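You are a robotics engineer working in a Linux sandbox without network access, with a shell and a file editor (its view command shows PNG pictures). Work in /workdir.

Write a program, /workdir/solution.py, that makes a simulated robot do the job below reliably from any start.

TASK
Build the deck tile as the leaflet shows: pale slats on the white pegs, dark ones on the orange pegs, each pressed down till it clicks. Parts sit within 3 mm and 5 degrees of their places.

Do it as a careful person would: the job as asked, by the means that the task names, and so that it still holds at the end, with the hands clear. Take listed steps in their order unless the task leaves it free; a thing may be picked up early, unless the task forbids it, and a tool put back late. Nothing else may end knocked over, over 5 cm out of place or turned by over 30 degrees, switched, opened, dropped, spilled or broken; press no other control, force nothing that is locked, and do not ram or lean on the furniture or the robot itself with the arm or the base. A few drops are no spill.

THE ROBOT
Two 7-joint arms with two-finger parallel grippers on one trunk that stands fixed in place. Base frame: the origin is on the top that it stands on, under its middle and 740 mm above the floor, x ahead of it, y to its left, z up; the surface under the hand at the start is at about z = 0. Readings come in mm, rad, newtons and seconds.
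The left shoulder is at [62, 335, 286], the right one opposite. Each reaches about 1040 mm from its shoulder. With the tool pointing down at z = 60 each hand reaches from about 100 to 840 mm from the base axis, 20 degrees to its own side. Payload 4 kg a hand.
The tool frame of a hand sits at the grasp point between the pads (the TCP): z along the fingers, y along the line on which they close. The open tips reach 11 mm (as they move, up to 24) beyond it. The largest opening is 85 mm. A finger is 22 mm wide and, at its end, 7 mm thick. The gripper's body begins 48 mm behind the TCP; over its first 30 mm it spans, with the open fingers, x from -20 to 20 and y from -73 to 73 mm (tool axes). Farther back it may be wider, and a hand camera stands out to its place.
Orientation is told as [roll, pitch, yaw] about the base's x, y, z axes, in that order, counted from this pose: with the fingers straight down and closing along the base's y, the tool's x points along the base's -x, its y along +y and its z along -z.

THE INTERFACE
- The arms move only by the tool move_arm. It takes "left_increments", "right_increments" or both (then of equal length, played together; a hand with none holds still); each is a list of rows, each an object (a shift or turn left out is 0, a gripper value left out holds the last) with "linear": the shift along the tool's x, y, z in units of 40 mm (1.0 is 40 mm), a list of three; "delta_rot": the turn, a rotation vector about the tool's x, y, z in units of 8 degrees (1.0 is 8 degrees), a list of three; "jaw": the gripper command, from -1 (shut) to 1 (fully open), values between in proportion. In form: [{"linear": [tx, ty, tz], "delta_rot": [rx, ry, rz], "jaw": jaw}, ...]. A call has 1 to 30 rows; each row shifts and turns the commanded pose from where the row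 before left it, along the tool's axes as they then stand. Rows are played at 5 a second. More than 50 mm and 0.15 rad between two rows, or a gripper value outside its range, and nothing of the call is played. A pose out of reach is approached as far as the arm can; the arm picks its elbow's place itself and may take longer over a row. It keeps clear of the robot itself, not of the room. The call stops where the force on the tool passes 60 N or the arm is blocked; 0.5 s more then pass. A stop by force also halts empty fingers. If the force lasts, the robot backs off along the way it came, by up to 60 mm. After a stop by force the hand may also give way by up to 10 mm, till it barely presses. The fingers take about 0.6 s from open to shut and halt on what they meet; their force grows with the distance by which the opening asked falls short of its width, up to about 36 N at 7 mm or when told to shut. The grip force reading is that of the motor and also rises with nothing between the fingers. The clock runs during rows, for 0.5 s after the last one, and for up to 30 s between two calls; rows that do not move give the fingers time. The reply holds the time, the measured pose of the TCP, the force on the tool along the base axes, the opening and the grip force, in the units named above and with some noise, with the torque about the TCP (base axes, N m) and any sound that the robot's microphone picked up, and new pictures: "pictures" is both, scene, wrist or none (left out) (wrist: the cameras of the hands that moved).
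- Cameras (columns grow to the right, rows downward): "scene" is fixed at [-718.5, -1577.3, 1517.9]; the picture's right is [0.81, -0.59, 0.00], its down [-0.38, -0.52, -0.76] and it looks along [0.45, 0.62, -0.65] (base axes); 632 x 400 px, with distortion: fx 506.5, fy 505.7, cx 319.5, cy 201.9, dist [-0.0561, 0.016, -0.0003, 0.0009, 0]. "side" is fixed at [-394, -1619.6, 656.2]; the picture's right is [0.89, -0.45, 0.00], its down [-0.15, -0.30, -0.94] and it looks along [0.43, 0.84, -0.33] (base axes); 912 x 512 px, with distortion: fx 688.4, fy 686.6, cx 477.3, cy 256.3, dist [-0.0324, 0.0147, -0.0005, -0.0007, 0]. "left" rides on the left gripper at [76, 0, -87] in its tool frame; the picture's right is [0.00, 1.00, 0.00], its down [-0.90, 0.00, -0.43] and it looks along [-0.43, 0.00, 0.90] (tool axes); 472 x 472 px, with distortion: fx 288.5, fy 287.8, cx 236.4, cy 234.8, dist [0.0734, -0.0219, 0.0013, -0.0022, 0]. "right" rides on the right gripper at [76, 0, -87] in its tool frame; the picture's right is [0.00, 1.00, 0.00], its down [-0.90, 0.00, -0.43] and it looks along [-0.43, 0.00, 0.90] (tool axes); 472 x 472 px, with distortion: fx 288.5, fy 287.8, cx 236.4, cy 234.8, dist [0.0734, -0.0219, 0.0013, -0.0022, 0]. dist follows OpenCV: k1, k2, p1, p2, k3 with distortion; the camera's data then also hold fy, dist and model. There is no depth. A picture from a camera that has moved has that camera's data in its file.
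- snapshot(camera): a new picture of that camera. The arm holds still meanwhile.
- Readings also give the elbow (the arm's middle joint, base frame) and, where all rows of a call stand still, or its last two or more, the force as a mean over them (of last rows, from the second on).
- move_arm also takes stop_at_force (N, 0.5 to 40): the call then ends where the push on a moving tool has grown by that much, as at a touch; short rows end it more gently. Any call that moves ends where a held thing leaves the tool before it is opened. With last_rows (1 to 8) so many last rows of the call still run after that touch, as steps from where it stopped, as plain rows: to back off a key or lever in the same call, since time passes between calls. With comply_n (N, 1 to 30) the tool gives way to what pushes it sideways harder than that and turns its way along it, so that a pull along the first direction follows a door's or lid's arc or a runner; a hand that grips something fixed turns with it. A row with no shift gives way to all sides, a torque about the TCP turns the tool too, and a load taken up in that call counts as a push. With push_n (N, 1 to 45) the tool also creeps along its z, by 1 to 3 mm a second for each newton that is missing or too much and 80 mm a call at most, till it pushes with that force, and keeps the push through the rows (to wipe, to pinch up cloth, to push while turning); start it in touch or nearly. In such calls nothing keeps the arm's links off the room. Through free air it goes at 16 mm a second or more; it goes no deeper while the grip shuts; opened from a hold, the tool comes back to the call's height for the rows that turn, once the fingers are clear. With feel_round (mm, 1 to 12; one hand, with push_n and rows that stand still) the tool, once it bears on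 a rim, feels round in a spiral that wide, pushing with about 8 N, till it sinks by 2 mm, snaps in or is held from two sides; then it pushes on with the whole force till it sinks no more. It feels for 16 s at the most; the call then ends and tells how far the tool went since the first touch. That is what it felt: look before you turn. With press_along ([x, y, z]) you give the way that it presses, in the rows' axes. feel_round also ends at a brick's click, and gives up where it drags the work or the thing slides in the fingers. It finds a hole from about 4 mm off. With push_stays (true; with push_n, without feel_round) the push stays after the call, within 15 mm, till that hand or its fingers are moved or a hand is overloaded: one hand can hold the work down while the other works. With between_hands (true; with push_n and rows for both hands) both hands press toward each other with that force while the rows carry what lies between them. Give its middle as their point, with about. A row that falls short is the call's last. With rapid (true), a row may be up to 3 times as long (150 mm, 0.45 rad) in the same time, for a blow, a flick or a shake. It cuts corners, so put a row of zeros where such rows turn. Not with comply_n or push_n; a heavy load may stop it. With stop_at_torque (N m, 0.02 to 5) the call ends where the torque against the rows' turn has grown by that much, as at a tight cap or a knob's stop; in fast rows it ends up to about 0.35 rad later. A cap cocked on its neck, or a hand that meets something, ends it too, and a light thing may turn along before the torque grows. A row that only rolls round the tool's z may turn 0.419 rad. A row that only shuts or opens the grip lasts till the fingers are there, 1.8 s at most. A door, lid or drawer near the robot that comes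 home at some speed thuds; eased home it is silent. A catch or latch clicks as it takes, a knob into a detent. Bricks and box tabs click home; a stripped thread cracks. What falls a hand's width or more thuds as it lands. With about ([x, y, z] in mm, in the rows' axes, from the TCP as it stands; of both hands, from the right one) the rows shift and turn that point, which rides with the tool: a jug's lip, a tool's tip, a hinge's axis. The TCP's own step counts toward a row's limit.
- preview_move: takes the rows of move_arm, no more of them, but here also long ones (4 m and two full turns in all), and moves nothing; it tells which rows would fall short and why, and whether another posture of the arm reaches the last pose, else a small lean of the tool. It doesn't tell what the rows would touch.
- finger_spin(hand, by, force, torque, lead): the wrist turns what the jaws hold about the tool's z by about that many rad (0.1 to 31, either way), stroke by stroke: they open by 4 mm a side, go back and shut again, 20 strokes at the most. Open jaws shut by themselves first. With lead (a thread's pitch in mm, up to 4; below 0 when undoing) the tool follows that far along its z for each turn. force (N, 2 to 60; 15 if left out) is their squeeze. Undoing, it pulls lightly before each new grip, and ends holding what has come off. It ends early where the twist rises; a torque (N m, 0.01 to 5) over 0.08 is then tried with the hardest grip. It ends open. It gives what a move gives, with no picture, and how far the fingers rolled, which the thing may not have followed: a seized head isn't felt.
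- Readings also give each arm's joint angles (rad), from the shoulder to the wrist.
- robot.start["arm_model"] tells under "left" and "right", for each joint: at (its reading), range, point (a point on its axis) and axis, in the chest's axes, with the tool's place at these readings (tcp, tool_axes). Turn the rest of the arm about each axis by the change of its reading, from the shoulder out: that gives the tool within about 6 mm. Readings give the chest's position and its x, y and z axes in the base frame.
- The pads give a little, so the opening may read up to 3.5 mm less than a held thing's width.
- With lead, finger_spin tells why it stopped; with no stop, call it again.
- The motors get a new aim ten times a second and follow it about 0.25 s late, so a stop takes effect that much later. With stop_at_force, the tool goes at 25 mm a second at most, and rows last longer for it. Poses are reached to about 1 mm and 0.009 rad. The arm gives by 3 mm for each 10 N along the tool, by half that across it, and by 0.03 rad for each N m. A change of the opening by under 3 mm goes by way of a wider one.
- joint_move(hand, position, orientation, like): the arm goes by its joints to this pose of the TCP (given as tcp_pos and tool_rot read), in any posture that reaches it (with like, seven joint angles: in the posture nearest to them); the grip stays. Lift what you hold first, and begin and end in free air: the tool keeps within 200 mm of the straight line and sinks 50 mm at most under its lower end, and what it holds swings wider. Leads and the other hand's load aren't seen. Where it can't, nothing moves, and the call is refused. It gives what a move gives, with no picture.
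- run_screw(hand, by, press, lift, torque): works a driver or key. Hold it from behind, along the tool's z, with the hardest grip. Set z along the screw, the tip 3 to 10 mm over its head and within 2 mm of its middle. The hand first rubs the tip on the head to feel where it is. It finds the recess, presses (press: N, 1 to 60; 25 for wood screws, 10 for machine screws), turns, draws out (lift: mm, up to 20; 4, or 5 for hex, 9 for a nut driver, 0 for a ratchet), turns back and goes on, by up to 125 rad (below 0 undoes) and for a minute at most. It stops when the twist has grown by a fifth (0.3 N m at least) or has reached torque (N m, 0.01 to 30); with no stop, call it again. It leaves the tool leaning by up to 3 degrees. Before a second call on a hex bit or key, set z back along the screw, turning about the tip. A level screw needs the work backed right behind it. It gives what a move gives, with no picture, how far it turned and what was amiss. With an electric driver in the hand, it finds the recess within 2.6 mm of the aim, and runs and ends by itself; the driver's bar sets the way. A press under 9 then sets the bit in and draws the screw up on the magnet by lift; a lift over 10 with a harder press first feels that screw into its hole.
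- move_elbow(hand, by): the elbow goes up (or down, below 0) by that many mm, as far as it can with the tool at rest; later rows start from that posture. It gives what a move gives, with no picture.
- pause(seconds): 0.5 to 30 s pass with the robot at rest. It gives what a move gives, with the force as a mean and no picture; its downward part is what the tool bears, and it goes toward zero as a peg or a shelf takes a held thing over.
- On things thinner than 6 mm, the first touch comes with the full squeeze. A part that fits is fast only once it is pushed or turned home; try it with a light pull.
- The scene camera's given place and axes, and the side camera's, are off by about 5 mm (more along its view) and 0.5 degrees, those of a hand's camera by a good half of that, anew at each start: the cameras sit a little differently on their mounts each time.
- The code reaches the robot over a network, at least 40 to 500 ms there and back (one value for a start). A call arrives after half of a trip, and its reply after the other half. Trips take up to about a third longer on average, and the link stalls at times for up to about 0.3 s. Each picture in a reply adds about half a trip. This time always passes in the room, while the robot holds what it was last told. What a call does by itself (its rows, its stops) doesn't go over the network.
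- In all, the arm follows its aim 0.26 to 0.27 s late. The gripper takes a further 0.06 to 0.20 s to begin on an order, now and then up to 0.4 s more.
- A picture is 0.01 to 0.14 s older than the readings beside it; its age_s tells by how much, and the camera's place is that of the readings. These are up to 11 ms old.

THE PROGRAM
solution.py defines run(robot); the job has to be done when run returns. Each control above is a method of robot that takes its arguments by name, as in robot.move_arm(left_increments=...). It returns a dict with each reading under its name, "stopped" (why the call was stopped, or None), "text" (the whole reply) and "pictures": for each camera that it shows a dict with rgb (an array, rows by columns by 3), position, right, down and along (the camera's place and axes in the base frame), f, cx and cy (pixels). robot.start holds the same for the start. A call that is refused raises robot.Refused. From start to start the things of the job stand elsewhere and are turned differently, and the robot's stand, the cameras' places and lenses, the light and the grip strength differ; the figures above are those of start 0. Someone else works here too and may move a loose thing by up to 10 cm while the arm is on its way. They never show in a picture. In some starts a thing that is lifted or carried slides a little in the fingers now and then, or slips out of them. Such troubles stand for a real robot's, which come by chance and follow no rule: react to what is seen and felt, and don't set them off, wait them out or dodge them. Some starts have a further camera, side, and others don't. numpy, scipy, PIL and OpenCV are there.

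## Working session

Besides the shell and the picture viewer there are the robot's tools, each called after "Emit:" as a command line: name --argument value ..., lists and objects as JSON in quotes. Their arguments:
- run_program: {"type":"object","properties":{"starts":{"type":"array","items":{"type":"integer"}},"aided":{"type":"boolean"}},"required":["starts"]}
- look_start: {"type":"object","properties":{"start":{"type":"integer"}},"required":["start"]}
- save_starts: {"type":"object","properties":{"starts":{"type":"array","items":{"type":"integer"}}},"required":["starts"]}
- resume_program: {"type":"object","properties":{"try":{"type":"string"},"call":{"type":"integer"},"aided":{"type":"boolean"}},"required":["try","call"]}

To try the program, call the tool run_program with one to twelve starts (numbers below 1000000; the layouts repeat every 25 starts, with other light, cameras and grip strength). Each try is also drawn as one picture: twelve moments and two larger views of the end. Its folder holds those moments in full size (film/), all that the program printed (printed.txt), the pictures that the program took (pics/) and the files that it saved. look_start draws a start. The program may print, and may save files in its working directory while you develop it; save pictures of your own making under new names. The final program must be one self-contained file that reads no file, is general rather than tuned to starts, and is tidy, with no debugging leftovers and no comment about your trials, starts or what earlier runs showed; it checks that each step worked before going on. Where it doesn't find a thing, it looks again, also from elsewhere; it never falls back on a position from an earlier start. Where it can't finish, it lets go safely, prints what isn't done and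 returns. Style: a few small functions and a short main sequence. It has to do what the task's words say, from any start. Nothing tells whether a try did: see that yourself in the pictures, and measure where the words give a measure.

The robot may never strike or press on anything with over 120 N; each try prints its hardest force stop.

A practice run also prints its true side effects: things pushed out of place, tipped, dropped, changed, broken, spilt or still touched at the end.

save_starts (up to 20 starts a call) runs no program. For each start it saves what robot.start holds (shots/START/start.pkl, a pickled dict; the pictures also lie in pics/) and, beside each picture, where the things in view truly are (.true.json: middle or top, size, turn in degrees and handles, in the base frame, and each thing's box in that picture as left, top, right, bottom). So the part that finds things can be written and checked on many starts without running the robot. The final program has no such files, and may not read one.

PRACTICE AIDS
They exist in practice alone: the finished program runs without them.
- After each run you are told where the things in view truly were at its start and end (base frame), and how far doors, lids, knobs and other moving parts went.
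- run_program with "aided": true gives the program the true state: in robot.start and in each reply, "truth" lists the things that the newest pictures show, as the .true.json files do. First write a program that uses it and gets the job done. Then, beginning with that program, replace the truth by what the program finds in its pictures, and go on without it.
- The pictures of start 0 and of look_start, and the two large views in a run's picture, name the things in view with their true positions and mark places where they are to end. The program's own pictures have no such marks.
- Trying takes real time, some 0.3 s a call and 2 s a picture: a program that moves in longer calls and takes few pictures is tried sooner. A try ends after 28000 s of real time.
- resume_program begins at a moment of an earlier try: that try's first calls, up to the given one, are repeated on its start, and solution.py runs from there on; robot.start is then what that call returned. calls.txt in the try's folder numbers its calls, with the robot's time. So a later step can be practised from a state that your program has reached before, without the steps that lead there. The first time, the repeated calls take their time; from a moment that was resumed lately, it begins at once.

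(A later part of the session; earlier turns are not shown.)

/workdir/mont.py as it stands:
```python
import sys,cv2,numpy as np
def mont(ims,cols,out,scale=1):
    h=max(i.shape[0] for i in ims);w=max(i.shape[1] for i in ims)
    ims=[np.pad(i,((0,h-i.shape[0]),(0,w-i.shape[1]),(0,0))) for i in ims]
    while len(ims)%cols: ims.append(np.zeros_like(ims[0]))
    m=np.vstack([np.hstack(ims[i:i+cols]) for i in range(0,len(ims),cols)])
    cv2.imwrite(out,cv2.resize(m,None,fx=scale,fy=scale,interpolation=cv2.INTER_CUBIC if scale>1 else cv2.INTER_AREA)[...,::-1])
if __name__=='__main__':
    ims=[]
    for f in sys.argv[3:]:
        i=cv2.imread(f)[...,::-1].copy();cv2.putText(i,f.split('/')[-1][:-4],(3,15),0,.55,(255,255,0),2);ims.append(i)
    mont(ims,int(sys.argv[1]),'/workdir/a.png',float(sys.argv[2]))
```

```bash
cd /workdir && cat src/d_task.py; cat src/z_debug.py; cat build.py; cat ed.py
```

```text
# ---------------------------------------------------------------- handling slats

TIP_SHUT, TIP_ON_SLAT = 24.0, 22.0  # how far the fingertips reach beyond the TCP
GRIP_GAP, RELEASE_GAP = 60.0, 53.0
TRAVEL = 76.0
FINGERS = lattice([-11, 0, 11], [-GRIP_GAP / 2 - 8, -WIDTH / 2 - 3, WIDTH / 2 + 3, GRIP_GAP / 2 + 8], -TIP_ON_SLAT)
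# The ways in which a slat may lie in the hand frame, the best first.
HOLDS = [level(along, 0, depth - TIP_ON_SLAT, flip)
         for depth in (12.5, 8, 5) for along in (0, -12, 12, -25, 25) for flip in (0, PI)]
PRESSES = ((0, 12), (-40, 18), (40, 18), (0, 30))  # where along the slat, and how hard
ATTEMPTS = 12


def hand_pose(arm, slat, held):
    """The hand's pose when the slat is in that frame and lies in the hand frame as held."""
    return arm.wound(pose_of(slat @ np.linalg.inv(held)))


def at_travel_height(pose):
    return raised(pose, max(TRAVEL - pose[2], 30))


def grip_room(site, arm, slat, poses):
    """For each pose, the room for the arm and for the open fingers between the other slats."""
    room = arm.room(poses)
    tips = np.array([transform(frame(pose), FINGERS.reshape(-1, 3)) for pose in poses])
    for other in site.slat_frames(but=slat):
        gaps = np.where(tips[..., 2] < other[2, 3] - 1, 5 * gap_to_slat(other, tips), np.inf)
        room = np.minimum(room, gaps.min(1))
    return room


def candidates(site, kind):
    """The loose slats to choose from: those that lie astray on the grid or on another slat come first."""
    slats = [slat for slat in site.loose if slat.kind == kind and not site.place_under(slat)]
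    return [slat for slat in slats if not on_table(slat.frame)] or slats


def choose_grip(site, arms, slats, seat):
    """The arm, slat, hold and end-for-end turn of the seat that make the easiest transfer, or None."""
    options = []
    for arm, slat in itertools.product(arms, slats):
        grips = [hand_pose(arm, slat.frame, held) for held in HOLDS]
        for held, grip, room in zip(HOLDS, grips, grip_room(site, arm, slat, grips)):
            for goal in (seat, seat @ level(0, 0, 0, PI)) if room > 6 else ():
                lay = hand_pose(arm, goal, held)
                least = min(room, MARGIN, *arm.room([raised(grip, 60), lay, at_travel_height(lay)]))
                cost = (norm((grip - arm.aim)[:3]) + norm((lay - grip)[:3]) + 40 * abs(grip[5] - arm.aim[5])
                        + 60 * abs(lay[5] - grip[5]) + 20 * abs(held[0, 3]) - 120 * held[2, 3] - 30 * least
                        + 400 * sum(norm((grip - pose) * [1, 1, 1, 0, 0, 30]) < 10 for pose in site.failed))
                if least > 6:
                    options.append((cost, arm, slat, held, goal))
    for _, arm, slat, held, goal in sorted(options, key=lambda option: option[0])[:20]:
        ends = [at_travel_height(hand_pose(arm, end, held)) for end in (slat.frame, goal)]
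        if way := next(arm.routes(*ends, held), None):
            return arm, slat, held, goal, [ends[0], *way]
    return None


def slide_is_free(site, arms, slat, shift):
    """Whether the slat can slide that far without meeting anything or leaving the known part of the table."""
    end = site.local(slat.frame[:3, 3] + shift)[:2]
    if (end < np.min(site.table, 0) - 10).any() or (end > np.max(site.table, 0) + 10).any():
        return False
    swept = transform(slat.frame, OUTLINE) + np.linspace(0, 1, 13)[:, None, None] * shift
    posts = np.vstack([MAST[:1]] + [arm.pillar[:1] for arm in arms])
    gaps = [site.gap_to_grid(swept) - 20, site.gap_to_leaflet(swept)]
    gaps += [norm(swept - post[:3]) - post[3] for post in posts]
    gaps += [gap_to_slat(other, swept) for other in site.slat_frames(but=slat)]
    gaps = np.min(gaps, 2)
    return (gaps >= np.minimum(gaps[:, :1] - 1, 12)).all() and gaps[:, -1].min() > 12


def fingertip_pose(arm, point, lean):
    """The pose that sets the shut fingertips on the point, pointing away from the shoulder by lean."""
    x, y, _ = point - arm.shoulder
    pose = np.array([0, 0, 0, 0, lean, np.arctan2(y, x) + PI])
    pose[:3] = point - transform(frame(pose), [11 * np.sign(lean), 0, -TIP_SHUT])
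    return pose


def choose_slide(site, arms, slats, seat):
    """The arm, slat, fingertip pose and shift that best bring a slat to where it can be gripped."""
    layers = [arm for arm in arms if arm.room([hand_pose(arm, seat, held) for held in HOLDS]).max() > 6]
    shifts = [np.r_[length * heading(way), 0]
              for length in (30, 60, 90, 130, 180, 240, 300) for way in np.arange(0, 2 * PI, PI / 12)]
    options = []
    for slat, shift in itertools.product(slats, shifts):
        if layers and slide_is_free(site, arms, slat, shift):
            grips = {arm: [hand_pose(arm, level(*shift) @ slat.frame, held) for held in HOLDS[:2]] for arm in layers}
            gain = max(grip_room(site, arm, slat, poses).max() for arm, poses in grips.items())
            options.append((0.05 * norm(shift) - min(gain, 35), slat, shift))
    for _, slat, shift in sorted(options, key=lambda option: option[0])[:80]:
        for along, lean, arm in itertools.product((0, -50, 50), (0, -0.3, 0.3, -0.55, 0.55, 0.8, 1.0), arms):
            pose = fingertip_pose(arm, transform(slat.frame, [along, 0, 0]), lean)
            path = [raised(pose, 70), pose, pose + np.r_[shift, 0, 0, 0], raised(pose, 70) + np.r_[shift, 0, 0, 0]]
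            tried = any(norm((pose - other) * [1, 1, 1, 99, 99, 30]) < 10 for other in site.failed)
            if not tried and arm.room(pose)[0] > 8 and arm.room(between(path, 25, 1)).min() > 8:
                return arm, slat, path
    raise Setback("no loose slat can be gripped or slid within reach")


def slide_within_reach(site, arms, kind, seat):
    """Draws a slat that cannot be gripped where it lies over the table, with the fingertips on its top."""
    _, slat, _ = choose_slide(site, arms, candidates(site, kind), seat)
    site.loose.remove(slat)
    site.notice(look_at(arms, slat.frame[:3, 3], 330)[1])
    if choose_grip(site, arms, candidates(site, kind), seat):
        return
    arm, slat, (above, start, end, clear) = choose_slide(site, arms, candidates(site, kind), seat)
    note("slide", arm.side, pose_of(slat.frame), start, end)  #D
    site.failed.append(start)
    arm.other.park()
    arm.go(above, then=[start, end], gap=0)
    site.loose.remove(slat)
    site.doubts.append(slat.frame[:3, 3])
    arm.play(raised(start, 15), step=20, settle=True)
    if not arm.play(raised(start, -7), step=2, stop_at_force=3):
        raise Setback("the slat is no longer under the fingertips")
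    bearing = raised(arm.aim, -3)
    arm.play(bearing, bearing + end - start, step=10)
    arm.lift(clear[2])
    site.doubts[-1] += (end - start)[:3]


def hover_over(site, arm, slat, held, onward):
    """Brings the open hand over the slat and measures it anew from there."""
    grip = hand_pose(arm, slat.frame, held)
    site.failed.append(grip)
    arm.other.park()
    arm.go(raised(grip, 70), then=[grip, *onward], gap=GRIP_GAP, look=True)
    site.loose.remove(slat)
    site.notice(arm.view(), (THICK,) if on_table(slat.frame) else ANY_TOP)
    for other in candidates(site, slat.kind):
        if same_slat(other.frame, slat.frame) and apart(other.frame, slat.frame) < 15:
            site.loose.remove(other)
            lying = other.frame @ level(0, 0, 0, PI * (other.frame[:3, 0] @ slat.frame[:3, 0] < 0))
            return level(*lying[:2, 3], THICK, pose_of(lying)[5]) if on_table(lying) else lying
    raise Setback("the slat is no longer where it was")


def pick_up(arm, lying, held):
    """Grips the slat that lies under the hand and lifts it. Gives how it lies in the hand."""
    grip = hand_pose(arm, lying, held)
    arm.play(raised(grip, 40), raised(grip, 19), step=20, settle=True)
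    if arm.play(grip, step=4, stop_at_force=5, look=True):
        arm.play(raised(arm.aim, 2), look=True)
    seen, misfit = fit_slat(arm.view(), lying, 1)
    found = np.linalg.inv(frame(arm.pose())) @ seen
    note("at grip", arm.side, arm.pose(), pose_of(found), round(misfit, 2), view=arm.view(), slats=[seen])  #D
    if misfit > 2.5 or apart(found, held) > 6 or found[2, 3] < 3 - TIP_ON_SLAT:
        raise Setback("the slat is not between the fingers")
    arm.picked_at = arm.aim.copy()
    arm.play(gap=0, settle=True)
    if not arm.holds_slat():
        raise Setback("the fingers did not get hold of the slat")
    if not on_table(lying) and arm.play(raised(arm.aim, 12), step=3, stop_at_force=10):
        arm.play(gap=RELEASE_GAP, settle=True)
        raise Setback("the slat does not come up")
    arm.lift(at_travel_height(arm.aim)[2])
    return level(found[0, 3] - held[0, 3], 0, found[2, 3] - held[2, 3]) @ held


def see_in_hand(arm, held):
    """How the slat lies in the hand by now."""
    if not arm.holds_slat():
        raise Setback("the slat slipped out of the fingers")
    hand = frame(arm.pose())
    slat, misfit = fit_slat(arm.view(), hand @ held, 4, (9, 4, 1.5))
    note("in hand", pose_of(np.linalg.inv(hand) @ slat), round(misfit, 2), "at", pose_of(slat), view=arm.view(), slats=[slat])  #D
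    if misfit > 2:
        raise Setback("the slat cannot be made out in the hand")
    return np.linalg.inv(hand) @ slat


def lay_on_pegs(arm, held, seat):
    """Carries the slat over its pegs, lines it up, and lowers it till it touches or a finger meets its neighbour."""
    arm.go(at_travel_height(hand_pose(arm, seat, held)), held, look=True)
    held = see_in_hand(arm, held)
    hover = level(0, 0, THICK + 1) @ seat
    for _ in range(3):
        arm.play(hand_pose(arm, hover, held), step=5, stop_at_force=5, look=True)
        before, held = held, see_in_hand(arm, held)
        if apart(before, held) < 1.5:
            break
    arm.clicked = False
    arm.play(hand_pose(arm, hover, held), raised(hand_pose(arm, seat, held), -1), step=1.5, stop_at_force=5)
    note("laid", arm.pose(), "slat", pose_of(frame(arm.pose()) @ held), "seat", pose_of(seat), arm.clicked)  #D
    if arm.pose()[2] > max(SEATED_TOP + TIP_ON_SLAT, PEG_TOP + THICK - held[2, 3]) + 3.5:
        raise Setback("something lies in the slat's way")
    arm.play(gap=RELEASE_GAP, settle=True)
    arm.lift(TRAVEL)


def press_home(arm, seat):
    """Presses on the slat with the shut fingertips till it has clicked and lies at its seated height."""
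    for along, force in PRESSES:
        pose = np.r_[transform(seat, [along, 0, TIP_SHUT]), 0, 0, arm.aim[5]]
        arm.play(raised(pose, 22), gap=0, settle=True)
        if not arm.play(raised(pose, 10), step=4, stop_at_force=4):
            arm.play(raised(pose, -4 - 0.6 * force), step=2, stop_at_force=force)
        proud = arm.pose()[2] - pose[2]
        note("pressed", along, round(proud, 1), arm.clicked)  #D
        arm.lift(pose[2] + 22)
        if abs(proud) < 1.2 and (arm.clicked or (along, force) == PRESSES[-1]):
            return
        if not -4 < proud < 10:
            break
    raise Setback("the slat did not click home")


def check_seat(site, arms, place):
    """Looks whether the slat lies in its place, and follows the grid, which has a little play in its jig."""
    arm, view = look_at(arms, site.seat(place)[:3, 3], 210)
    site.adjust(arm, [view])
    slat, misfit = fit_slat(view, site.seat(place), 1, (3, 1.5))
    error = pose_of(np.linalg.inv(site.seat(place)) @ slat)
    note("seat", place, error, round(misfit, 2), view=view, slats=[slat])  #D
    return misfit < 2 and norm(error[:2]) < 3 and abs(error[5]) < np.radians(5)


def let_go(arm):
    """Frees the hand and lifts it; a slat that it still holds goes back to where it was picked up."""
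    if arm.holds_slat():
        try:
            arm.lift(TRAVEL)
            arm.go(at_travel_height(arm.picked_at), HOLDS[0])
        except Setback as setback:
            print(f"The slat cannot be taken back: {setback}.")
    if arm.holds_slat():
        arm.play(raised(arm.aim, TIP_ON_SLAT - arm.aim[2]), step=3, stop_at_force=4)
    if 5 < arm.read("finger_gap") < RELEASE_GAP - 3:
        arm.play(gap=RELEASE_GAP, settle=True)
    arm.lift(TRAVEL)


def take_stock(site, arms):
    """Frees the hands and looks, from several sides if need be, wherever a slat may have got to."""
    for arm in arms:
        let_go(arm)
    while site.doubts:
        point, known = site.doubts.pop(), site.slat_frames()
        for turned in (0, PI / 2, PI):
            site.notice(look_at(arms, point, 300, turned)[1], ANY_TOP)
            if any(all(apart(slat.frame, other) > 8 for other in known) for slat in site.loose):
                break


def transfer(site, arm, slat, held, seat, onward):
    """Takes the slat to its seat and presses it home. A setback leaves a note of where to look for it."""
    try:
        lying = hover_over(site, arm, slat, held, onward)
        lay_on_pegs(arm, pick_up(arm, lying, held), seat)
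        press_home(arm, seat)
    except Setback:
        note("SETBACK", arm.pose(), arm.read("finger_gap"), arm.reply.get("heard"))  #D
        site.doubts += [np.r_[pose[:2], THICK] for pose in [arm.aim] + [arm.picked_at] * arm.holds_slat()]
        raise


def press_where_it_fell(site, arms, slat, seat):
    """Presses home a slat that has dropped onto its own pegs."""
    options = [(arm, arm.wound(np.r_[seat[:2, 3], TRAVEL, 0, 0, yaw])) for arm in arms for yaw in np.arange(8) * PI / 4]
    arm, pose = max(options, key=lambda option: option[0].room([option[1], raised(option[1], -30)]).min())
    site.loose.remove(slat)
    site.doubts.append(seat[:3, 3])
    arm.other.park()
    arm.go(pose, gap=0)
    arm.clicked = False
    press_home(arm, seat)
    site.doubts.pop()


def try_to_fill(site, arms, place, everywhere):
    """One try at a place. Tells whether its slat is home, or has only been slid closer."""
    seat = site.seat(place)
    take_stock(site, arms)
    if not site.has_slat_for(place):
        search(site, arms, place, everywhere)
    if fallen := [slat for slat in site.loose if site.place_under(slat) == place]:
        press_where_it_fell(site, arms, fallen[0], seat)
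    elif choice := choose_grip(site, arms, candidates(site, place.kind), seat):
        transfer(site, *choice)
    else:
        slide_within_reach(site, arms, place.kind, seat)
        return False
    return True


def fill(site, arms, place):
    """Gets a slat home in that place."""
    site.failed.clear()
    for attempt in range(ATTEMPTS):
        try:
            if try_to_fill(site, arms, place, everywhere=attempt > 0):
                site.seated.append(place)
                return
        except (Setback, arms[0].robot.Refused) as setback:
            print(f"Slat {len(site.seated) + 1}: {setback}.")
    raise Setback(f"slat {len(site.seated) + 1} could not be fitted")


def withdraw(arm):
    """Leaves the hand empty and clear of the work."""
    for _ in range(3):
        try:
            let_go(arm)
            return arm.park()
        except (Setback, arm.robot.Refused) as setback:
            print(f"Withdrawing the {arm.side} hand: {setback}.")


def run(robot):
    site = Site()
    arms = left, right = Arm(robot, "left", site), Arm(robot, "right", site)
    left.other, right.other = right, left
    try:
        find_workplace(site, arms)
        for arm in arms:
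            arm.choose_rest()
            arm.park()
        for arm in (right, left):
            calibrate(site, arm)
        for place in PLACES:
            fill(site, arms, place)
            if not check_seat(site, arms, place):
                print(f"Slat {len(site.seated)} clicked, but the picture leaves its place in doubt.")
        print("Done: all 12 slats are clicked home.")
    except (Setback, robot.Refused) as setback:
        print(f"Not done: {setback}; {len(PLACES) - len(site.seated)} of the 12 slats are not fitted.")
    for arm in arms:
        withdraw(arm)
import pickle, time, traceback
_LOG, _NOTES, _R = [], [], {}
def _f(x):
    if isinstance(x, np.ndarray) and x.shape == (6,):
        return "[%.1f %.1f %.1f|%.1f %.1f %.1f]" % (*x[:3], *np.degrees(x[3:]))
    if isinstance(x, (list, tuple)): return "(" + " ".join(_f(i) for i in x) + ")"
    if isinstance(x, float): return "%.2f" % x
    return str(x)
def note(*a, view=None, slats=()):
    extra = ""
    if _R.get("truth") and a[0] != "notice":
        for s in slats:
            t = min([t for t in _R["truth"] if "slat" in t["name"]], key=lambda t: norm(s[:3, 3] - t["centre"]), default=None)
            if t: extra += " TRUE %s %s %s" % (t["centre"], t["yaw"], t["tilt"])
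    print("#%d %.0fs" % (_R.get("n", 0), _R.get("clock", 0)), *[_f(x) for x in a], extra)
    if view is not None: _NOTES.append(dict(n=_R.get("n", 0), tag=a[0], rgb=view.rgb.astype(np.uint8), frame=view.frame.copy(), gap=view.gap, focal=view.focal, centre=view.centre, dist=view.dist, slats=list(slats), truth=_R.get("truth")))
class _Robot:
    def __init__(s, r): s.r = r; s.start = r.start; s.Refused = r.Refused
    def __getattr__(s, k):
        def call(**a):
            r = getattr(s.r, k)(**a); _R["n"] = _R.get("n", 0) + 1
            if "clock" in r: _R["clock"] = r["clock"]
            if r.get("truth"): _R["truth"] = r["truth"]
            if k == "preview_move" and "would fall short" in r["text"]: note("PREVIEW", r["text"][:260])
            if r.get("heard") and r["heard"] != "snap": note("HEARD", r["heard"])
            if r.get("stopped") and "as was asked" not in r["stopped"]: note("STOPPED", r["stopped"][:200])
            _LOG.append((_R["n"], k, a, {x: y for x, y in r.items() if x != "pictures"}))
            return r
        return call
_run = run
def run(robot):
    t = time.process_time()
    try: _run(_Robot(robot))
    except Exception: print("CRASH", traceback.format_exc())
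    pickle.dump((_LOG, _NOTES), open("log.pkl", "wb"))
    print("cpu", round(time.process_time() - t))
    print("\n" * 3000)
import sys
s='\n\n\n'.join(open(f'src/{n}.py').read().strip('\n') for n in('a_vision','b_motion','c_site','d_task'))+'\n'
if 'final' in sys.argv: s=''.join(l for l in s.splitlines(True) if not l.rstrip().endswith('#D'))
else: s+='\n\n'+open('src/z_debug.py').read()
open('solution.py','w').write(s)
if 'final' not in sys.argv: open('dev.py','w').write(s)
compile(s,'s','exec');print(len(s.splitlines()),'lines')
import re
def setdef(path,name,new):
    s=open(path).read()
    m=re.search(r'^(?:@\w+.*\n)?(?:def|class) %s\b.*?(?=^\S|\Z)'%name.replace('.','\\.'),s,re.S|re.M) if False else re.search(r'^(?:def|class) %s\b[^\n]*\n(?:(?:[ \t][^\n]*)?\n)*'%name,s,re.M)
    assert m,name
    new=new.strip('\n')
    s=s[:m.start()]+(new+'\n\n\n' if new else '')+s[m.end():]
    open(path,'w').write(s.rstrip('\n')+'\n')
def rep(path,a,b):
    s=open(path).read();assert s.count(a)==1,(s.count(a),a);open(path,'w').write(s.replace(a,b))

def setm(path,name,new):
    s=open(path).read()
    m=re.search(r'^    def %s\b[^\n]*\n(?:(?:        [^\n]*)?\n)*'%name,s,re.M);assert m,name
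    tail=s[m.end():]
    open(path,'w').write(s[:m.start()]+new.strip('\n')+('\n\n' if tail.startswith(' ') else '\n\n\n' if tail else '\n')+tail)
```

```bash
cd /workdir && cat lg.py brief.sh pr.sh show.py; ls runs | tail -20; ./brief.sh 010 | cut -c1-220 | head -120
```

```text
from show import *
np.set_printoptions(suppress=True,linewidth=200,precision=1)
L,N=load(sys.argv[1])
for rng in sys.argv[2:]:
  lo,hi=map(int,rng.split('-'))
  for n,k,a,r in L:
    if lo<=n<=hi:
        side='left' if 'left_increments' in a or a.get('hand')=='left' else 'right'
        if side+'_tcp_pos' not in r: print(n,k,r['text'][:100] if k!='preview_move' else 'would fall short' in r['text']);continue
        rows=a.get(side+'_increments',[])
        print(n,k[5:],side[0],len(rows),'dz%.1f'%-sum(40*x['linear'][2] for x in rows),a.get('stop_at_force',''),r['clock'],r[side+'_tcp_pos'],np.degrees(r[side+'_tool_rot']),'F',r[side+'_wrist_force'],r[side+'_finger_gap'],r[side+'_grasp_force'],r.get('heard') or '',(r['stopped'] or '')[:60])
  print()
#!/bin/bash
./pr.sh $1 'notice|in hand|adjust|at grip|laid|pressed 0 -?0\.[0-4]0 True|seat \(|elbow|held thing left'
#!/bin/bash
# pr.sh RUN [grep -v pattern]
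for d in $(case $1 in *_*) echo runs/$1;; *) ls -d runs/$1*;; esac); do echo "== $d"; grep -v '^$' $d/printed.txt | grep -Ev "${2:-^NOTHING}" | cut -c1-${W:-230}; done
import sys,pickle,glob,numpy as np,cv2
from dev import *
from mont import mont
def load(run):
    d=f'runs/{run}' if '_' in run else sorted(glob.glob(f'runs/{run}*'))[-1]
    return pickle.load(open(d+'/log.pkl','rb'))
def mk(n):
    v=View.__new__(View);v.rgb=n['rgb'].astype(np.float32)
    for k in('frame','gap','focal','centre','dist'): setattr(v,k,n[k])
    return v
def draw(n,slats=None):
    v=mk(n);im=n['rgb'].copy()
    for s in n['slats'] if slats is None else slats:
        for p in v.pixels(transform(s,[(72,22,0),(72,-22,0),(-72,-22,0),(-72,22,0),(0,22,0),(0,-22,0)])): cv2.circle(im,tuple(p.round().astype(int)),2,(0,255,255),-1)
    cv2.putText(im,'%d %s'%(n['n'],n['tag']),(3,15),0,.55,(255,255,0),2);return im
if __name__=='__main__':
    ims=[]
    for a in sys.argv[1:]:
        run,ns=a.split(':');L,N=load(run)
        for k in ns.split(','): ims+=[draw(n) for n in N if n['n']==int(k)]
    mont(ims,min(4,len(ims)),'a.png',.85)
004_start0
006_start0
007_start0
008_start0
009_start11
009_start16
009_start3
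009_start8
010_start1
010_start10
010_start13
010_start16
010_start2
010_start29
010_start37
010_start5
010_start6
010_start7
010_start8
010_start9
== runs/010_start1
#65 134s pressed 0 2.20 False 
#69 141s pressed -40 0.40 False 
#73 148s pressed 40 -0.30 False 
#77 155s pressed 0 -2.20 False 
#78 156s SETBACK [473.4 91.4 70.6|0.1 -0.1 270.1] 44.00 None 
Slat 2: the slat did not click home.
#169 318s slide left [228.5 494.8 16.1|0.0 0.0 136.9] [226.1 492.4 42.3|0.0 -17.2 224.4] [286.1 492.4 42.3|0.0 -17.2 224.4] 
#229 420s SETBACK [442.0 -184.6 132.7|3.5 -4.4 177.4] 60.20 None 
Slat 7: the slat is no longer where it was.
Done: all 12 slats are clicked home.
cpu 28
== runs/010_start10
#49 97s SETBACK [423.3 530.5 94.7|-0.0 -0.7 179.8] 60.60 None 
Slat 2: the slat is no longer where it was.
#82 148s HEARD pop 
#110 196s slide left [150.9 482.1 16.6|-0.1 0.1 148.6] [149.1 479.2 42.7|0.0 -17.2 239.2] [274.7 512.8 42.7|0.0 -17.2 239.2] 
Slat 5: the slat is no longer under the fingertips.
#120 210s slide left [95.0 547.3 16.2|-0.0 0.0 147.0] [94.4 544.0 42.4|0.0 -17.2 260.9] [124.4 595.9 42.4|0.0 -17.2 260.9] 
#133 230s SETBACK [125.5 594.1 36.3|0.1 -0.2 330.5] 60.40 None 
Slat 5: the slat is not between the fingers.
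#168 287s HEARD pop 
Done: all 12 slats are clicked home.
cpu 20
== runs/010_start13
#79 151s HEARD pop 
#259 453s slide right [176.5 -411.2 16.0|-0.1 -0.1 2.7] [179.1 -413.0 42.3|0.0 -31.5 145.1] [224.1 -335.1 42.3|0.0 -31.5 145.1] 
Done: all 12 slats are clicked home.
cpu 16
== runs/010_start16
#223 410s slide right [161.3 -476.3 16.1|0.1 0.1 165.6] [159.4 -473.5 42.2|0.0 -17.2 124.7] [339.4 -473.5 42.2|0.0 -17.2 124.7] 
Done: all 12 slats are clicked home.
cpu 18
== runs/010_start2
#56 110s HEARD pop 
#76 142s HEARD pop 
#105 190s slide left [148.3 506.8 16.1|-0.0 -0.0 9.0] [146.8 503.7 42.3|0.0 -17.2 243.4] [224.7 548.7 42.3|0.0 -17.2 243.4] 
#148 260s SETBACK [325.7 140.6 62.8|-0.1 0.0 269.8] 43.90 None 
Slat 6: the left arm did not get through: out of reach.
#171 311s SETBACK [214.5 687.7 36.9|-0.3 -0.1 270.6] 59.90 None 
Slat 6: the slat is not between the fingers.
Done: all 12 slats are clicked home.
cpu 23
== runs/010_start29
#58 116s SETBACK [450.1 -34.6 75.6|0.0 0.3 67.3] 0.00 None 
Slat 2: the slat slipped out of the fingers.
#120 218s slide right [204.3 267.7 16.9|0.1 -0.1 141.3] [204.3 267.7 40.9|0.0 0.0 256.4] [334.3 267.7 40.9|0.0 0.0 256.4] 
#160 297s SETBACK [393.7 -14.9 73.9|0.0 -0.5 118.5] 0.30 None 
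Slat 6: the slat slipped out of the fingers.
#250 443s SETBACK [328.0 -444.6 75.1|0.1 -0.3 234.1] 0.00 None 
Slat 10: the slat slipped out of the fingers.
#273 482s slide right [190.7 -436.2 15.9|0.0 -0.2 7.2] [188.0 -434.1 42.0|0.0 -17.2 140.8] [318.0 -434.1 42.0|0.0 -17.2 140.8] 
Done: all 12 slats are clicked home.
cpu 21
== runs/010_start37
#54 127s SETBACK [537.9 155.5 35.7|0.1 -0.3 14.8] 60.20 None 
Slat 2: the slat is not between the fingers.
#120 267s slide right [207.5 325.9 16.9|-0.0 -0.2 90.3] [208.3 329.2 43.1|0.0 17.2 257.3] [338.3 329.2 43.1|0.0 17.2 257.3] 
#277 608s slide right [193.1 -430.6 16.3|-0.1 0.2 160.6] [190.4 -428.5 42.5|0.0 -17.2 142.9] [320.4 -428.5 42.5|0.0 -17.2 142.9] 
#288 632s SETBACK [376.0 -269.2 119.9|-0.3 4.3 90.3] 60.20 None 
Slat 12: the slat is no longer where it was.
Done: all 12 slats are clicked home.
cpu 25
== runs/010_start5
#116 231s HEARD pop 
Slat 6: no loose pale slat is to be seen.
#166 342s SETBACK [412.2 356.7 120.1|1.2 -1.2 178.7] 60.50 None 
Slat 6: the slat is no longer where it was.
#183 388s SETBACK [216.3 141.8 119.1|-4.6 -6.2 92.6] 60.60 None 
Slat 6: the slat is no longer where it was.
#199 433s SETBACK [215.0 129.0 119.3|-4.6 -7.0 93.2] 60.30 None 
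Slat 6: the slat is no longer where it was.
#210 463s SETBACK [144.4 676.3 95.3|-0.1 -0.2 137.1] 60.40 None 
Slat 6: the slat is no longer where it was.
#224 493s SETBACK [279.7 144.2 124.2|-0.2 7.0 268.5] 60.20 None 
Slat 6: the slat is no longer where it was.
#240 539s SETBACK [213.1 152.4 123.1|-4.4 -7.0 93.0] 60.40 None 
Slat 6: the slat is no longer where it was.
#256 582s SETBACK [213.9 140.7 121.0|-4.9 -7.1 93.2] 60.30 None 
Slat 6: the slat is no longer where it was.
#269 616s SETBACK [421.6 286.8 118.1|-0.3 3.6 89.2] 60.00 None 
Slat 6: the slat is no longer where it was.
#282 648s SETBACK [423.4 276.4 117.2|-0.4 3.2 88.9] 60.50 None 
Slat 6: the slat is no longer where it was.
#293 680s SETBACK [143.1 676.5 96.9|-0.2 0.1 317.3] 60.50 None 
Slat 6: the slat is no longer where it was.
#308 716s SETBACK [279.5 144.1 125.8|0.1 -7.2 88.3] 60.50 None 
Slat 6: the slat is no longer where it was.
Not done: slat 6 could not be fitted; 7 of the 12 slats are not fitted.
cpu 127
== runs/010_start6
#27 71s SETBACK [371.0 232.7 95.1|0.2 0.9 186.5] 60.40 None 
Slat 1: the slat is no longer where it was.
#132 276s SETBACK [216.9 516.5 97.2|-0.2 0.0 193.2] 60.30 None 
Slat 5: the left arm did not get through: out of reach.
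#138 287s slide right [245.2 397.1 16.7|0.0 -0.1 165.9] [246.0 400.5 42.9|0.0 17.2 255.7] [216.0 348.5 42.9|0.0 17.2 255.7] 
#173 360s slide left [191.2 511.8 16.7|0.1 0.1 13.1] [189.2 509.0 42.9|0.0 -17.2 234.2] [279.2 509.0 42.9|0.0 -17.2 234.2] 
#230 461s HEARD pop 
#284 561s slide right [232.3 -469.0 16.2|0.0 0.1 68.9] [229.7 -466.8 42.4|0.0 -17.2 141.1] [319.7 -466.8 42.4|0.0 -17.2 141.1] 
#295 582s SETBACK [412.3 -505.7 96.7|-0.0 0.1 183.1] 60.00 None 
Slat 11: the slat is no longer where it was.
Done: all 12 slats are clicked home.
cpu 25
== runs/010_start7
#80 156s HEARD pop 
#126 238s pressed 0 5.90 False 
#130 243s pressed -40 8.60 False 
#134 249s pressed 40 3.20 False 
#138 255s pressed 0 5.70 False 
#139 256s SETBACK [223.8 41.0 71.1|0.1 0.1 269.9] 0.00 None 
Slat 5: the slat did not click home.
#148 274s SETBACK [217.7 42.2 50.7|-0.7 3.7 87.9] 23.70 None 
Slat 5: the fingers did not get hold of the slat.
#247 431s SETBACK [57.0 -186.9 32.2|-0.1 -0.1 197.9] 59.90 None 
Slat 10: the slat is not between the fingers.
#252 438s slide left [65.5 -249.1 15.8|-0.0 0.0 9.5] [65.4 -239.5 40.4|0.0 45.8 90.5] [152.3 -216.3 40.4|0.0 45.8 90.5] 
Done: all 12 slats are clicked home.
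cpu 21
== runs/010_start8
#34 79s SETBACK [327.7 134.8 76.8|0.1 0.0 129.8] 0.00 None 
```

```bash
cd /workdir && grep -h "laid" runs/010_start*/printed.txt | awk '{print $6}' | cut -d'|' -f1 | sort -n | awk '{printf "%s ", $1}'; echo; grep -h "laid" runs/010_start9/printed.txt | cut -c1-200; grep -h "laid" runs/009_start*/printed.txt | awk '{print $6}' | cut -d'|' -f1 | sort -n | awk '{printf "%s ", $1}'
```

```text
33.2 33.8 34.1 34.1 34.1 34.3 34.5 34.5 34.5 34.5 34.5 34.5 34.6 34.6 34.7 34.7 34.7 34.7 34.9 34.9 35.0 35.0 35.0 35.0 35.1 35.1 35.2 35.2 35.2 35.3 35.4 35.4 35.5 35.5 35.6 35.6 35.7 36.1 36.6 37.5 39.1 39.7 39.8 39.8 40.6 41.2 41.2 41.2 41.3 41.3 41.3 41.3 41.4 41.4 41.5 41.5 41.5 41.5 41.6 41.6 41.6 41.6 41.6 41.7 41.7 42.0 44.1 44.2 44.2 44.4 44.7 44.8 44.9 44.9 45.2 45.2 45.2 45.5 45.6 45.7 45.7 45.7 45.8 45.8 45.8 45.8 45.9 45.9 45.9 45.9 45.9 46.0 46.0 46.0 46.0 46.1 46.1 46.2 46.4 46.4 46.4 46.5 46.5 46.5 46.5 46.5 46.6 46.6 46.6 46.6 46.6 46.7 46.7 46.7 46.8 46.8 46.8 46.8 46.8 46.9 46.9 46.9 46.9 47.0 47.0 47.0 47.0 47.0 47.0 47.0 47.0 47.1 47.2 47.2 47.2 47.2 47.3 47.5 
#38 92s laid [425.3 91.2 35.6|0.1 -0.2 90.3] slat [424.6 90.2 26.3|0.0 0.2 90.1] seat [424.0 90.5 25.0|0.0 0.0 90.1] False 
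#57 127s laid [473.9 90.9 47.1|0.2 0.5 269.8] slat [474.4 91.1 36.7|0.0 -0.3 89.8] seat [474.4 90.5 25.0|0.0 0.0 90.0] False 
#77 162s laid [374.7 91.3 45.2|0.5 0.0 270.2] slat [375.2 91.0 34.8|-0.3 -0.0 90.0] seat [374.5 90.4 25.0|0.0 0.0 90.1] False 
#100 209s laid [275.8 -57.1 35.1|0.0 0.2 270.3] slat [275.9 -59.8 25.5|-0.0 -0.1 90.4] seat [275.2 -59.5 25.0|0.0 0.0 90.1] True 
#120 245s laid [224.9 -58.4 41.5|0.2 0.4 269.9] slat [225.0 -58.8 32.2|-0.2 -0.2 90.0] seat [225.3 -59.3 25.0|0.0 0.0 90.2] False 
#145 291s laid [325.5 -59.2 46.7|-0.1 -0.2 270.5] slat [326.0 -58.2 37.5|0.5 0.0 90.4] seat [325.3 -58.9 25.0|0.0 0.0 90.2] True 
#165 325s laid [425.8 -58.8 34.5|0.2 -0.1 180.1] slat [425.6 -59.5 25.2|0.2 0.3 -179.9] seat [425.8 -58.9 25.0|0.0 0.0 -179.8] True 
#184 359s laid [425.7 -109.4 41.2|-0.3 -0.2 180.3] slat [425.0 -109.8 31.6|-0.0 0.1 -179.7] seat [424.9 -109.2 25.0|0.0 0.0 -179.9] False 
#205 398s laid [423.8 -9.1 46.8|0.2 -0.4 179.6] slat [425.1 -9.2 36.6|-0.3 -0.3 -0.2] seat [424.9 -8.8 25.0|0.0 0.0 -0.0] False 
#232 448s laid [273.8 90.3 41.7|0.2 -0.3 0.3] slat [274.8 91.0 31.5|0.0 0.1 0.2] seat [274.2 91.1 25.0|0.0 0.0 0.2] False 
#258 495s laid [274.9 141.6 41.3|0.2 0.1 180.1] slat [274.9 141.4 31.1|0.1 0.0 -179.8] seat [275.0 141.5 25.0|0.0 0.0 -179.9] False 
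#278 532s laid [275.6 38.7 47.0|-0.4 0.1 180.4] slat [274.9 38.8 37.1|0.1 0.1 -179.5] seat [274.9 39.2 25.0|0.0 0.0 -179.6] False 
39.8 40.1 40.3 40.4 40.5 40.5 41.2 41.3 41.3 41.5 41.5 41.5 42.1 44.1 45.0 45.4 45.5 45.6 45.6 45.7 45.8 45.9 46.1 46.1 46.2 46.2 46.2 46.3 46.3 46.4 46.4 46.4 46.4 46.5 46.6 46.6 46.7 46.7 46.7 46.9 46.9 47.1 57.5 57.7 57.8 58.3 
```

```bash
cd /workdir && cat t9.py; ./pr.sh 010_start5 'in hand|adjust|at grip|laid|pressed|seat' | sed -n 1,45p | cut -c1-260; python3 show.py 010_start5:166,183,210,269
```

```text
from show import *
np.set_printoptions(suppress=True,linewidth=200,precision=3)
L,N=load('010_start5')
for n in N:
    if n['n'] in(210,293,216,126):
        v=mk(n);s=level(143,677,16,np.radians(137))
        pts=transform(s,lattice(np.linspace(-65,65,27),np.linspace(-17,17,9),0))
        c=v.colours(pts);r,y=hues(c)
        print(n['n'],np.percentile(c.reshape(-1,3),[10,50,90],axis=0).round().tolist(),np.percentile(r,[5,50,95]),np.percentile(y,[5,50,95]),is_wood(c,'pale').mean(),len(spot_slats(v,'pale',s[:2,3],100)))
# all runs: wood share for every true slat in view, and leaflet paper colour
import os
for d in sorted(glob.glob('runs/01*')+glob.glob('runs/009*')):
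    L,N=load(os.path.basename(d));out={'pale':[],'dark':[]};tb=[]
    for n in N:
        if n['tag']!='notice' or not n['truth']: continue
        v=mk(n)
        for t in n['truth']:
            if 'slat' not in t['name'] or t['centre'][2]>8: continue
            k=t['name'][:4];s=level(*t['centre'][:2],16,np.radians(t['yaw']+90*(k=='dark')))
            pts=transform(s,lattice(np.linspace(-65,65,27),np.linspace(-15,15,9),0))
            if v.shows(pts).all():
                c=v.colours(pts);r,y=hues(c);out[k].append((is_wood(c,k).mean(),np.median(r),np.median(y),np.median(c[...,0]),n['n']))
    for k in out:
        o=np.array(out[k]);print(d,k,len(o),'share',np.sort(o[:,0])[:4],'red',o[:,1].min().round(3),o[:,1].max().round(3),'yel',o[:,2].min().round(3),o[:,2].max().round(3),'R',o[:,3].min().round(),o[:,3].max().round(),'r/y',(o[:,1]/o[:,2]).min().round(2),(o[:,1]/o[:,2]).max().round(2),o[o[:,0].argmin(),4])
== runs/010_start5
#0 0s notice [-255.  205.] ((p [318.9 541.6 16.0|-0.0 0.0 5.7]) (p [535.5 483.1 16.0|-0.0 0.2 3.0]) (p [395.2 717.1 15.3|-0.0 0.8 51.8]) (p [495.5 593.3 16.1|0.1 0.2 10.0])) 
#0 0s notice [-240.  185.] ((d [501.6 -101.6 15.4|0.2 -0.1 24.4])) 
#8 22s elbow strays right [-85.  36.  19.] 
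#13 32s notice [-245.  180.] ((p [338.4 430.0 16.3|0.1 0.0 6.2])) 
#13 32s notice [-245.  180.] ((d [307.7 -15.3 15.3|0.0 -0.3 11.0]) (d [134.9 33.2 15.2|-0.1 -0.4 87.9])) 
#13 32s notice [-245.  180.] () 
#13 32s notice [-245.  180.] () 
#13 32s elbow strays right [-95.  52.  33.] 
#23 56s elbow strays left [-13. -98.  13.] 
#26 62s notice [-245.  180.] ((p [339.6 430.3 16.7|0.0 0.1 6.1])) 
#26 62s notice [-245.  180.] ((d [307.3 -15.2 15.5|0.1 0.0 10.8]) (d [134.5 33.8 14.6|-0.1 -0.6 87.7]) (d [504.5 -107.0 15.3|0.3 0.1 24.1])) 
#26 62s notice [-245.  180.] () 
#26 62s notice [-245.  180.] () 
#26 62s elbow strays left [-55. -96.  20.] 
#29 70s notice [-245.  180.] ((p [339.2 430.6 17.0|-0.0 -0.2 5.9])) 
#44 99s elbow strays left [ 8. 99. 14.] 
#49 107s notice [-240.  185.] ((p [536.9 482.4 17.3|-0.0 -0.2 2.9])) 
#68 140s notice [-240.  185.] ((p [319.3 541.4 16.9|0.0 -0.3 5.7])) 
#87 174s notice [-240.  185.] ((p [496.8 593.0 16.8|-0.0 -0.2 9.9])) 
#106 210s notice [-240.  185.] ((p [395.6 716.6 16.9|-0.0 -0.5 51.5])) 
#116 231s HEARD pop 
#126 252s notice [-240.  185.] () 
#126 252s elbow strays left [ 197. -158.  106.] 
#129 259s notice [-240.  185.] ((d [307.1 -15.3 15.5|0.1 -0.2 10.9])) 
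#129 259s elbow strays left [-48. 333. 182.] 
#132 267s notice [-240.  185.] ((d [135.4 33.4 15.7|0.0 -1.1 87.8])) 
#134 273s notice [-240.  190.] () 
#136 277s notice [-240.  190.] () 
#136 277s elbow strays left [ 254. -180.   77.] 
#139 285s notice [-240.  195.] () 
#141 289s notice [-240.  195.] () 
#143 292s notice [-240.  195.] () 
#145 296s notice [-240.  195.] () 
#149 304s notice [-240.  195.] ((d [307.3 -14.0 16.1|-0.0 0.2 11.0]) (d [504.6 -104.6 15.4|0.1 0.9 24.5]) (d [133.9 35.3 15.2|-0.1 0.6 88.4])) 
#151 308s notice [-240.  195.] ((d [308.0 -13.1 16.0|-0.0 0.1 11.0]) (d [117.4 -171.4 16.5|0.0 0.1 36.0]) (d [136.0 36.1 15.5|-0.0 1.0 88.3])) 
#153 313s notice [-245.  195.] ((d [503.3 -105.6 15.5|0.0 -0.4 24.5]) (d [490.5 -248.9 15.9|0.0 0.1 54.6])) 
#155 317s notice [-245.  195.] ((d [244.9 -284.1 15.9|-0.0 -0.2 9.7]) (d [490.9 -246.4 15.7|0.1 0.9 54.5]) (d [132.6 36.5 15.4|-0.1 1.0 89.0]) (d [504.0 -103.4 14.7|-0.0 1.5 25.2]) (d [113.7 -172.1 15.5|-0.2 0.1 35.7])) 
#157 321s notice [-245.  195.] ((d [115.7 -170.1 15.3|-0.1 0.3 36.2])) 
#159 325s notice [-245.  195.] ((d [243.7 -285.2 15.8|-0.0 -0.9 9.8]) (d [490.5 -247.1 15.8|-0.1 0.2 54.5]) (d [503.3 -105.2 15.4|-0.2 0.1 24.4])) 
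Slat 6: no loose pale slat is to be seen.
#164 337s notice [-245.  195.] ((p [413.6 357.3 40.3|-1.1 1.2 -1.2])) 
#166 342s notice [-245.  195.] () 
#166 342s SETBACK [412.2 356.7 120.1|1.2 -1.2 178.7] 60.50 None 
Slat 6: the slat is no longer where it was.
```

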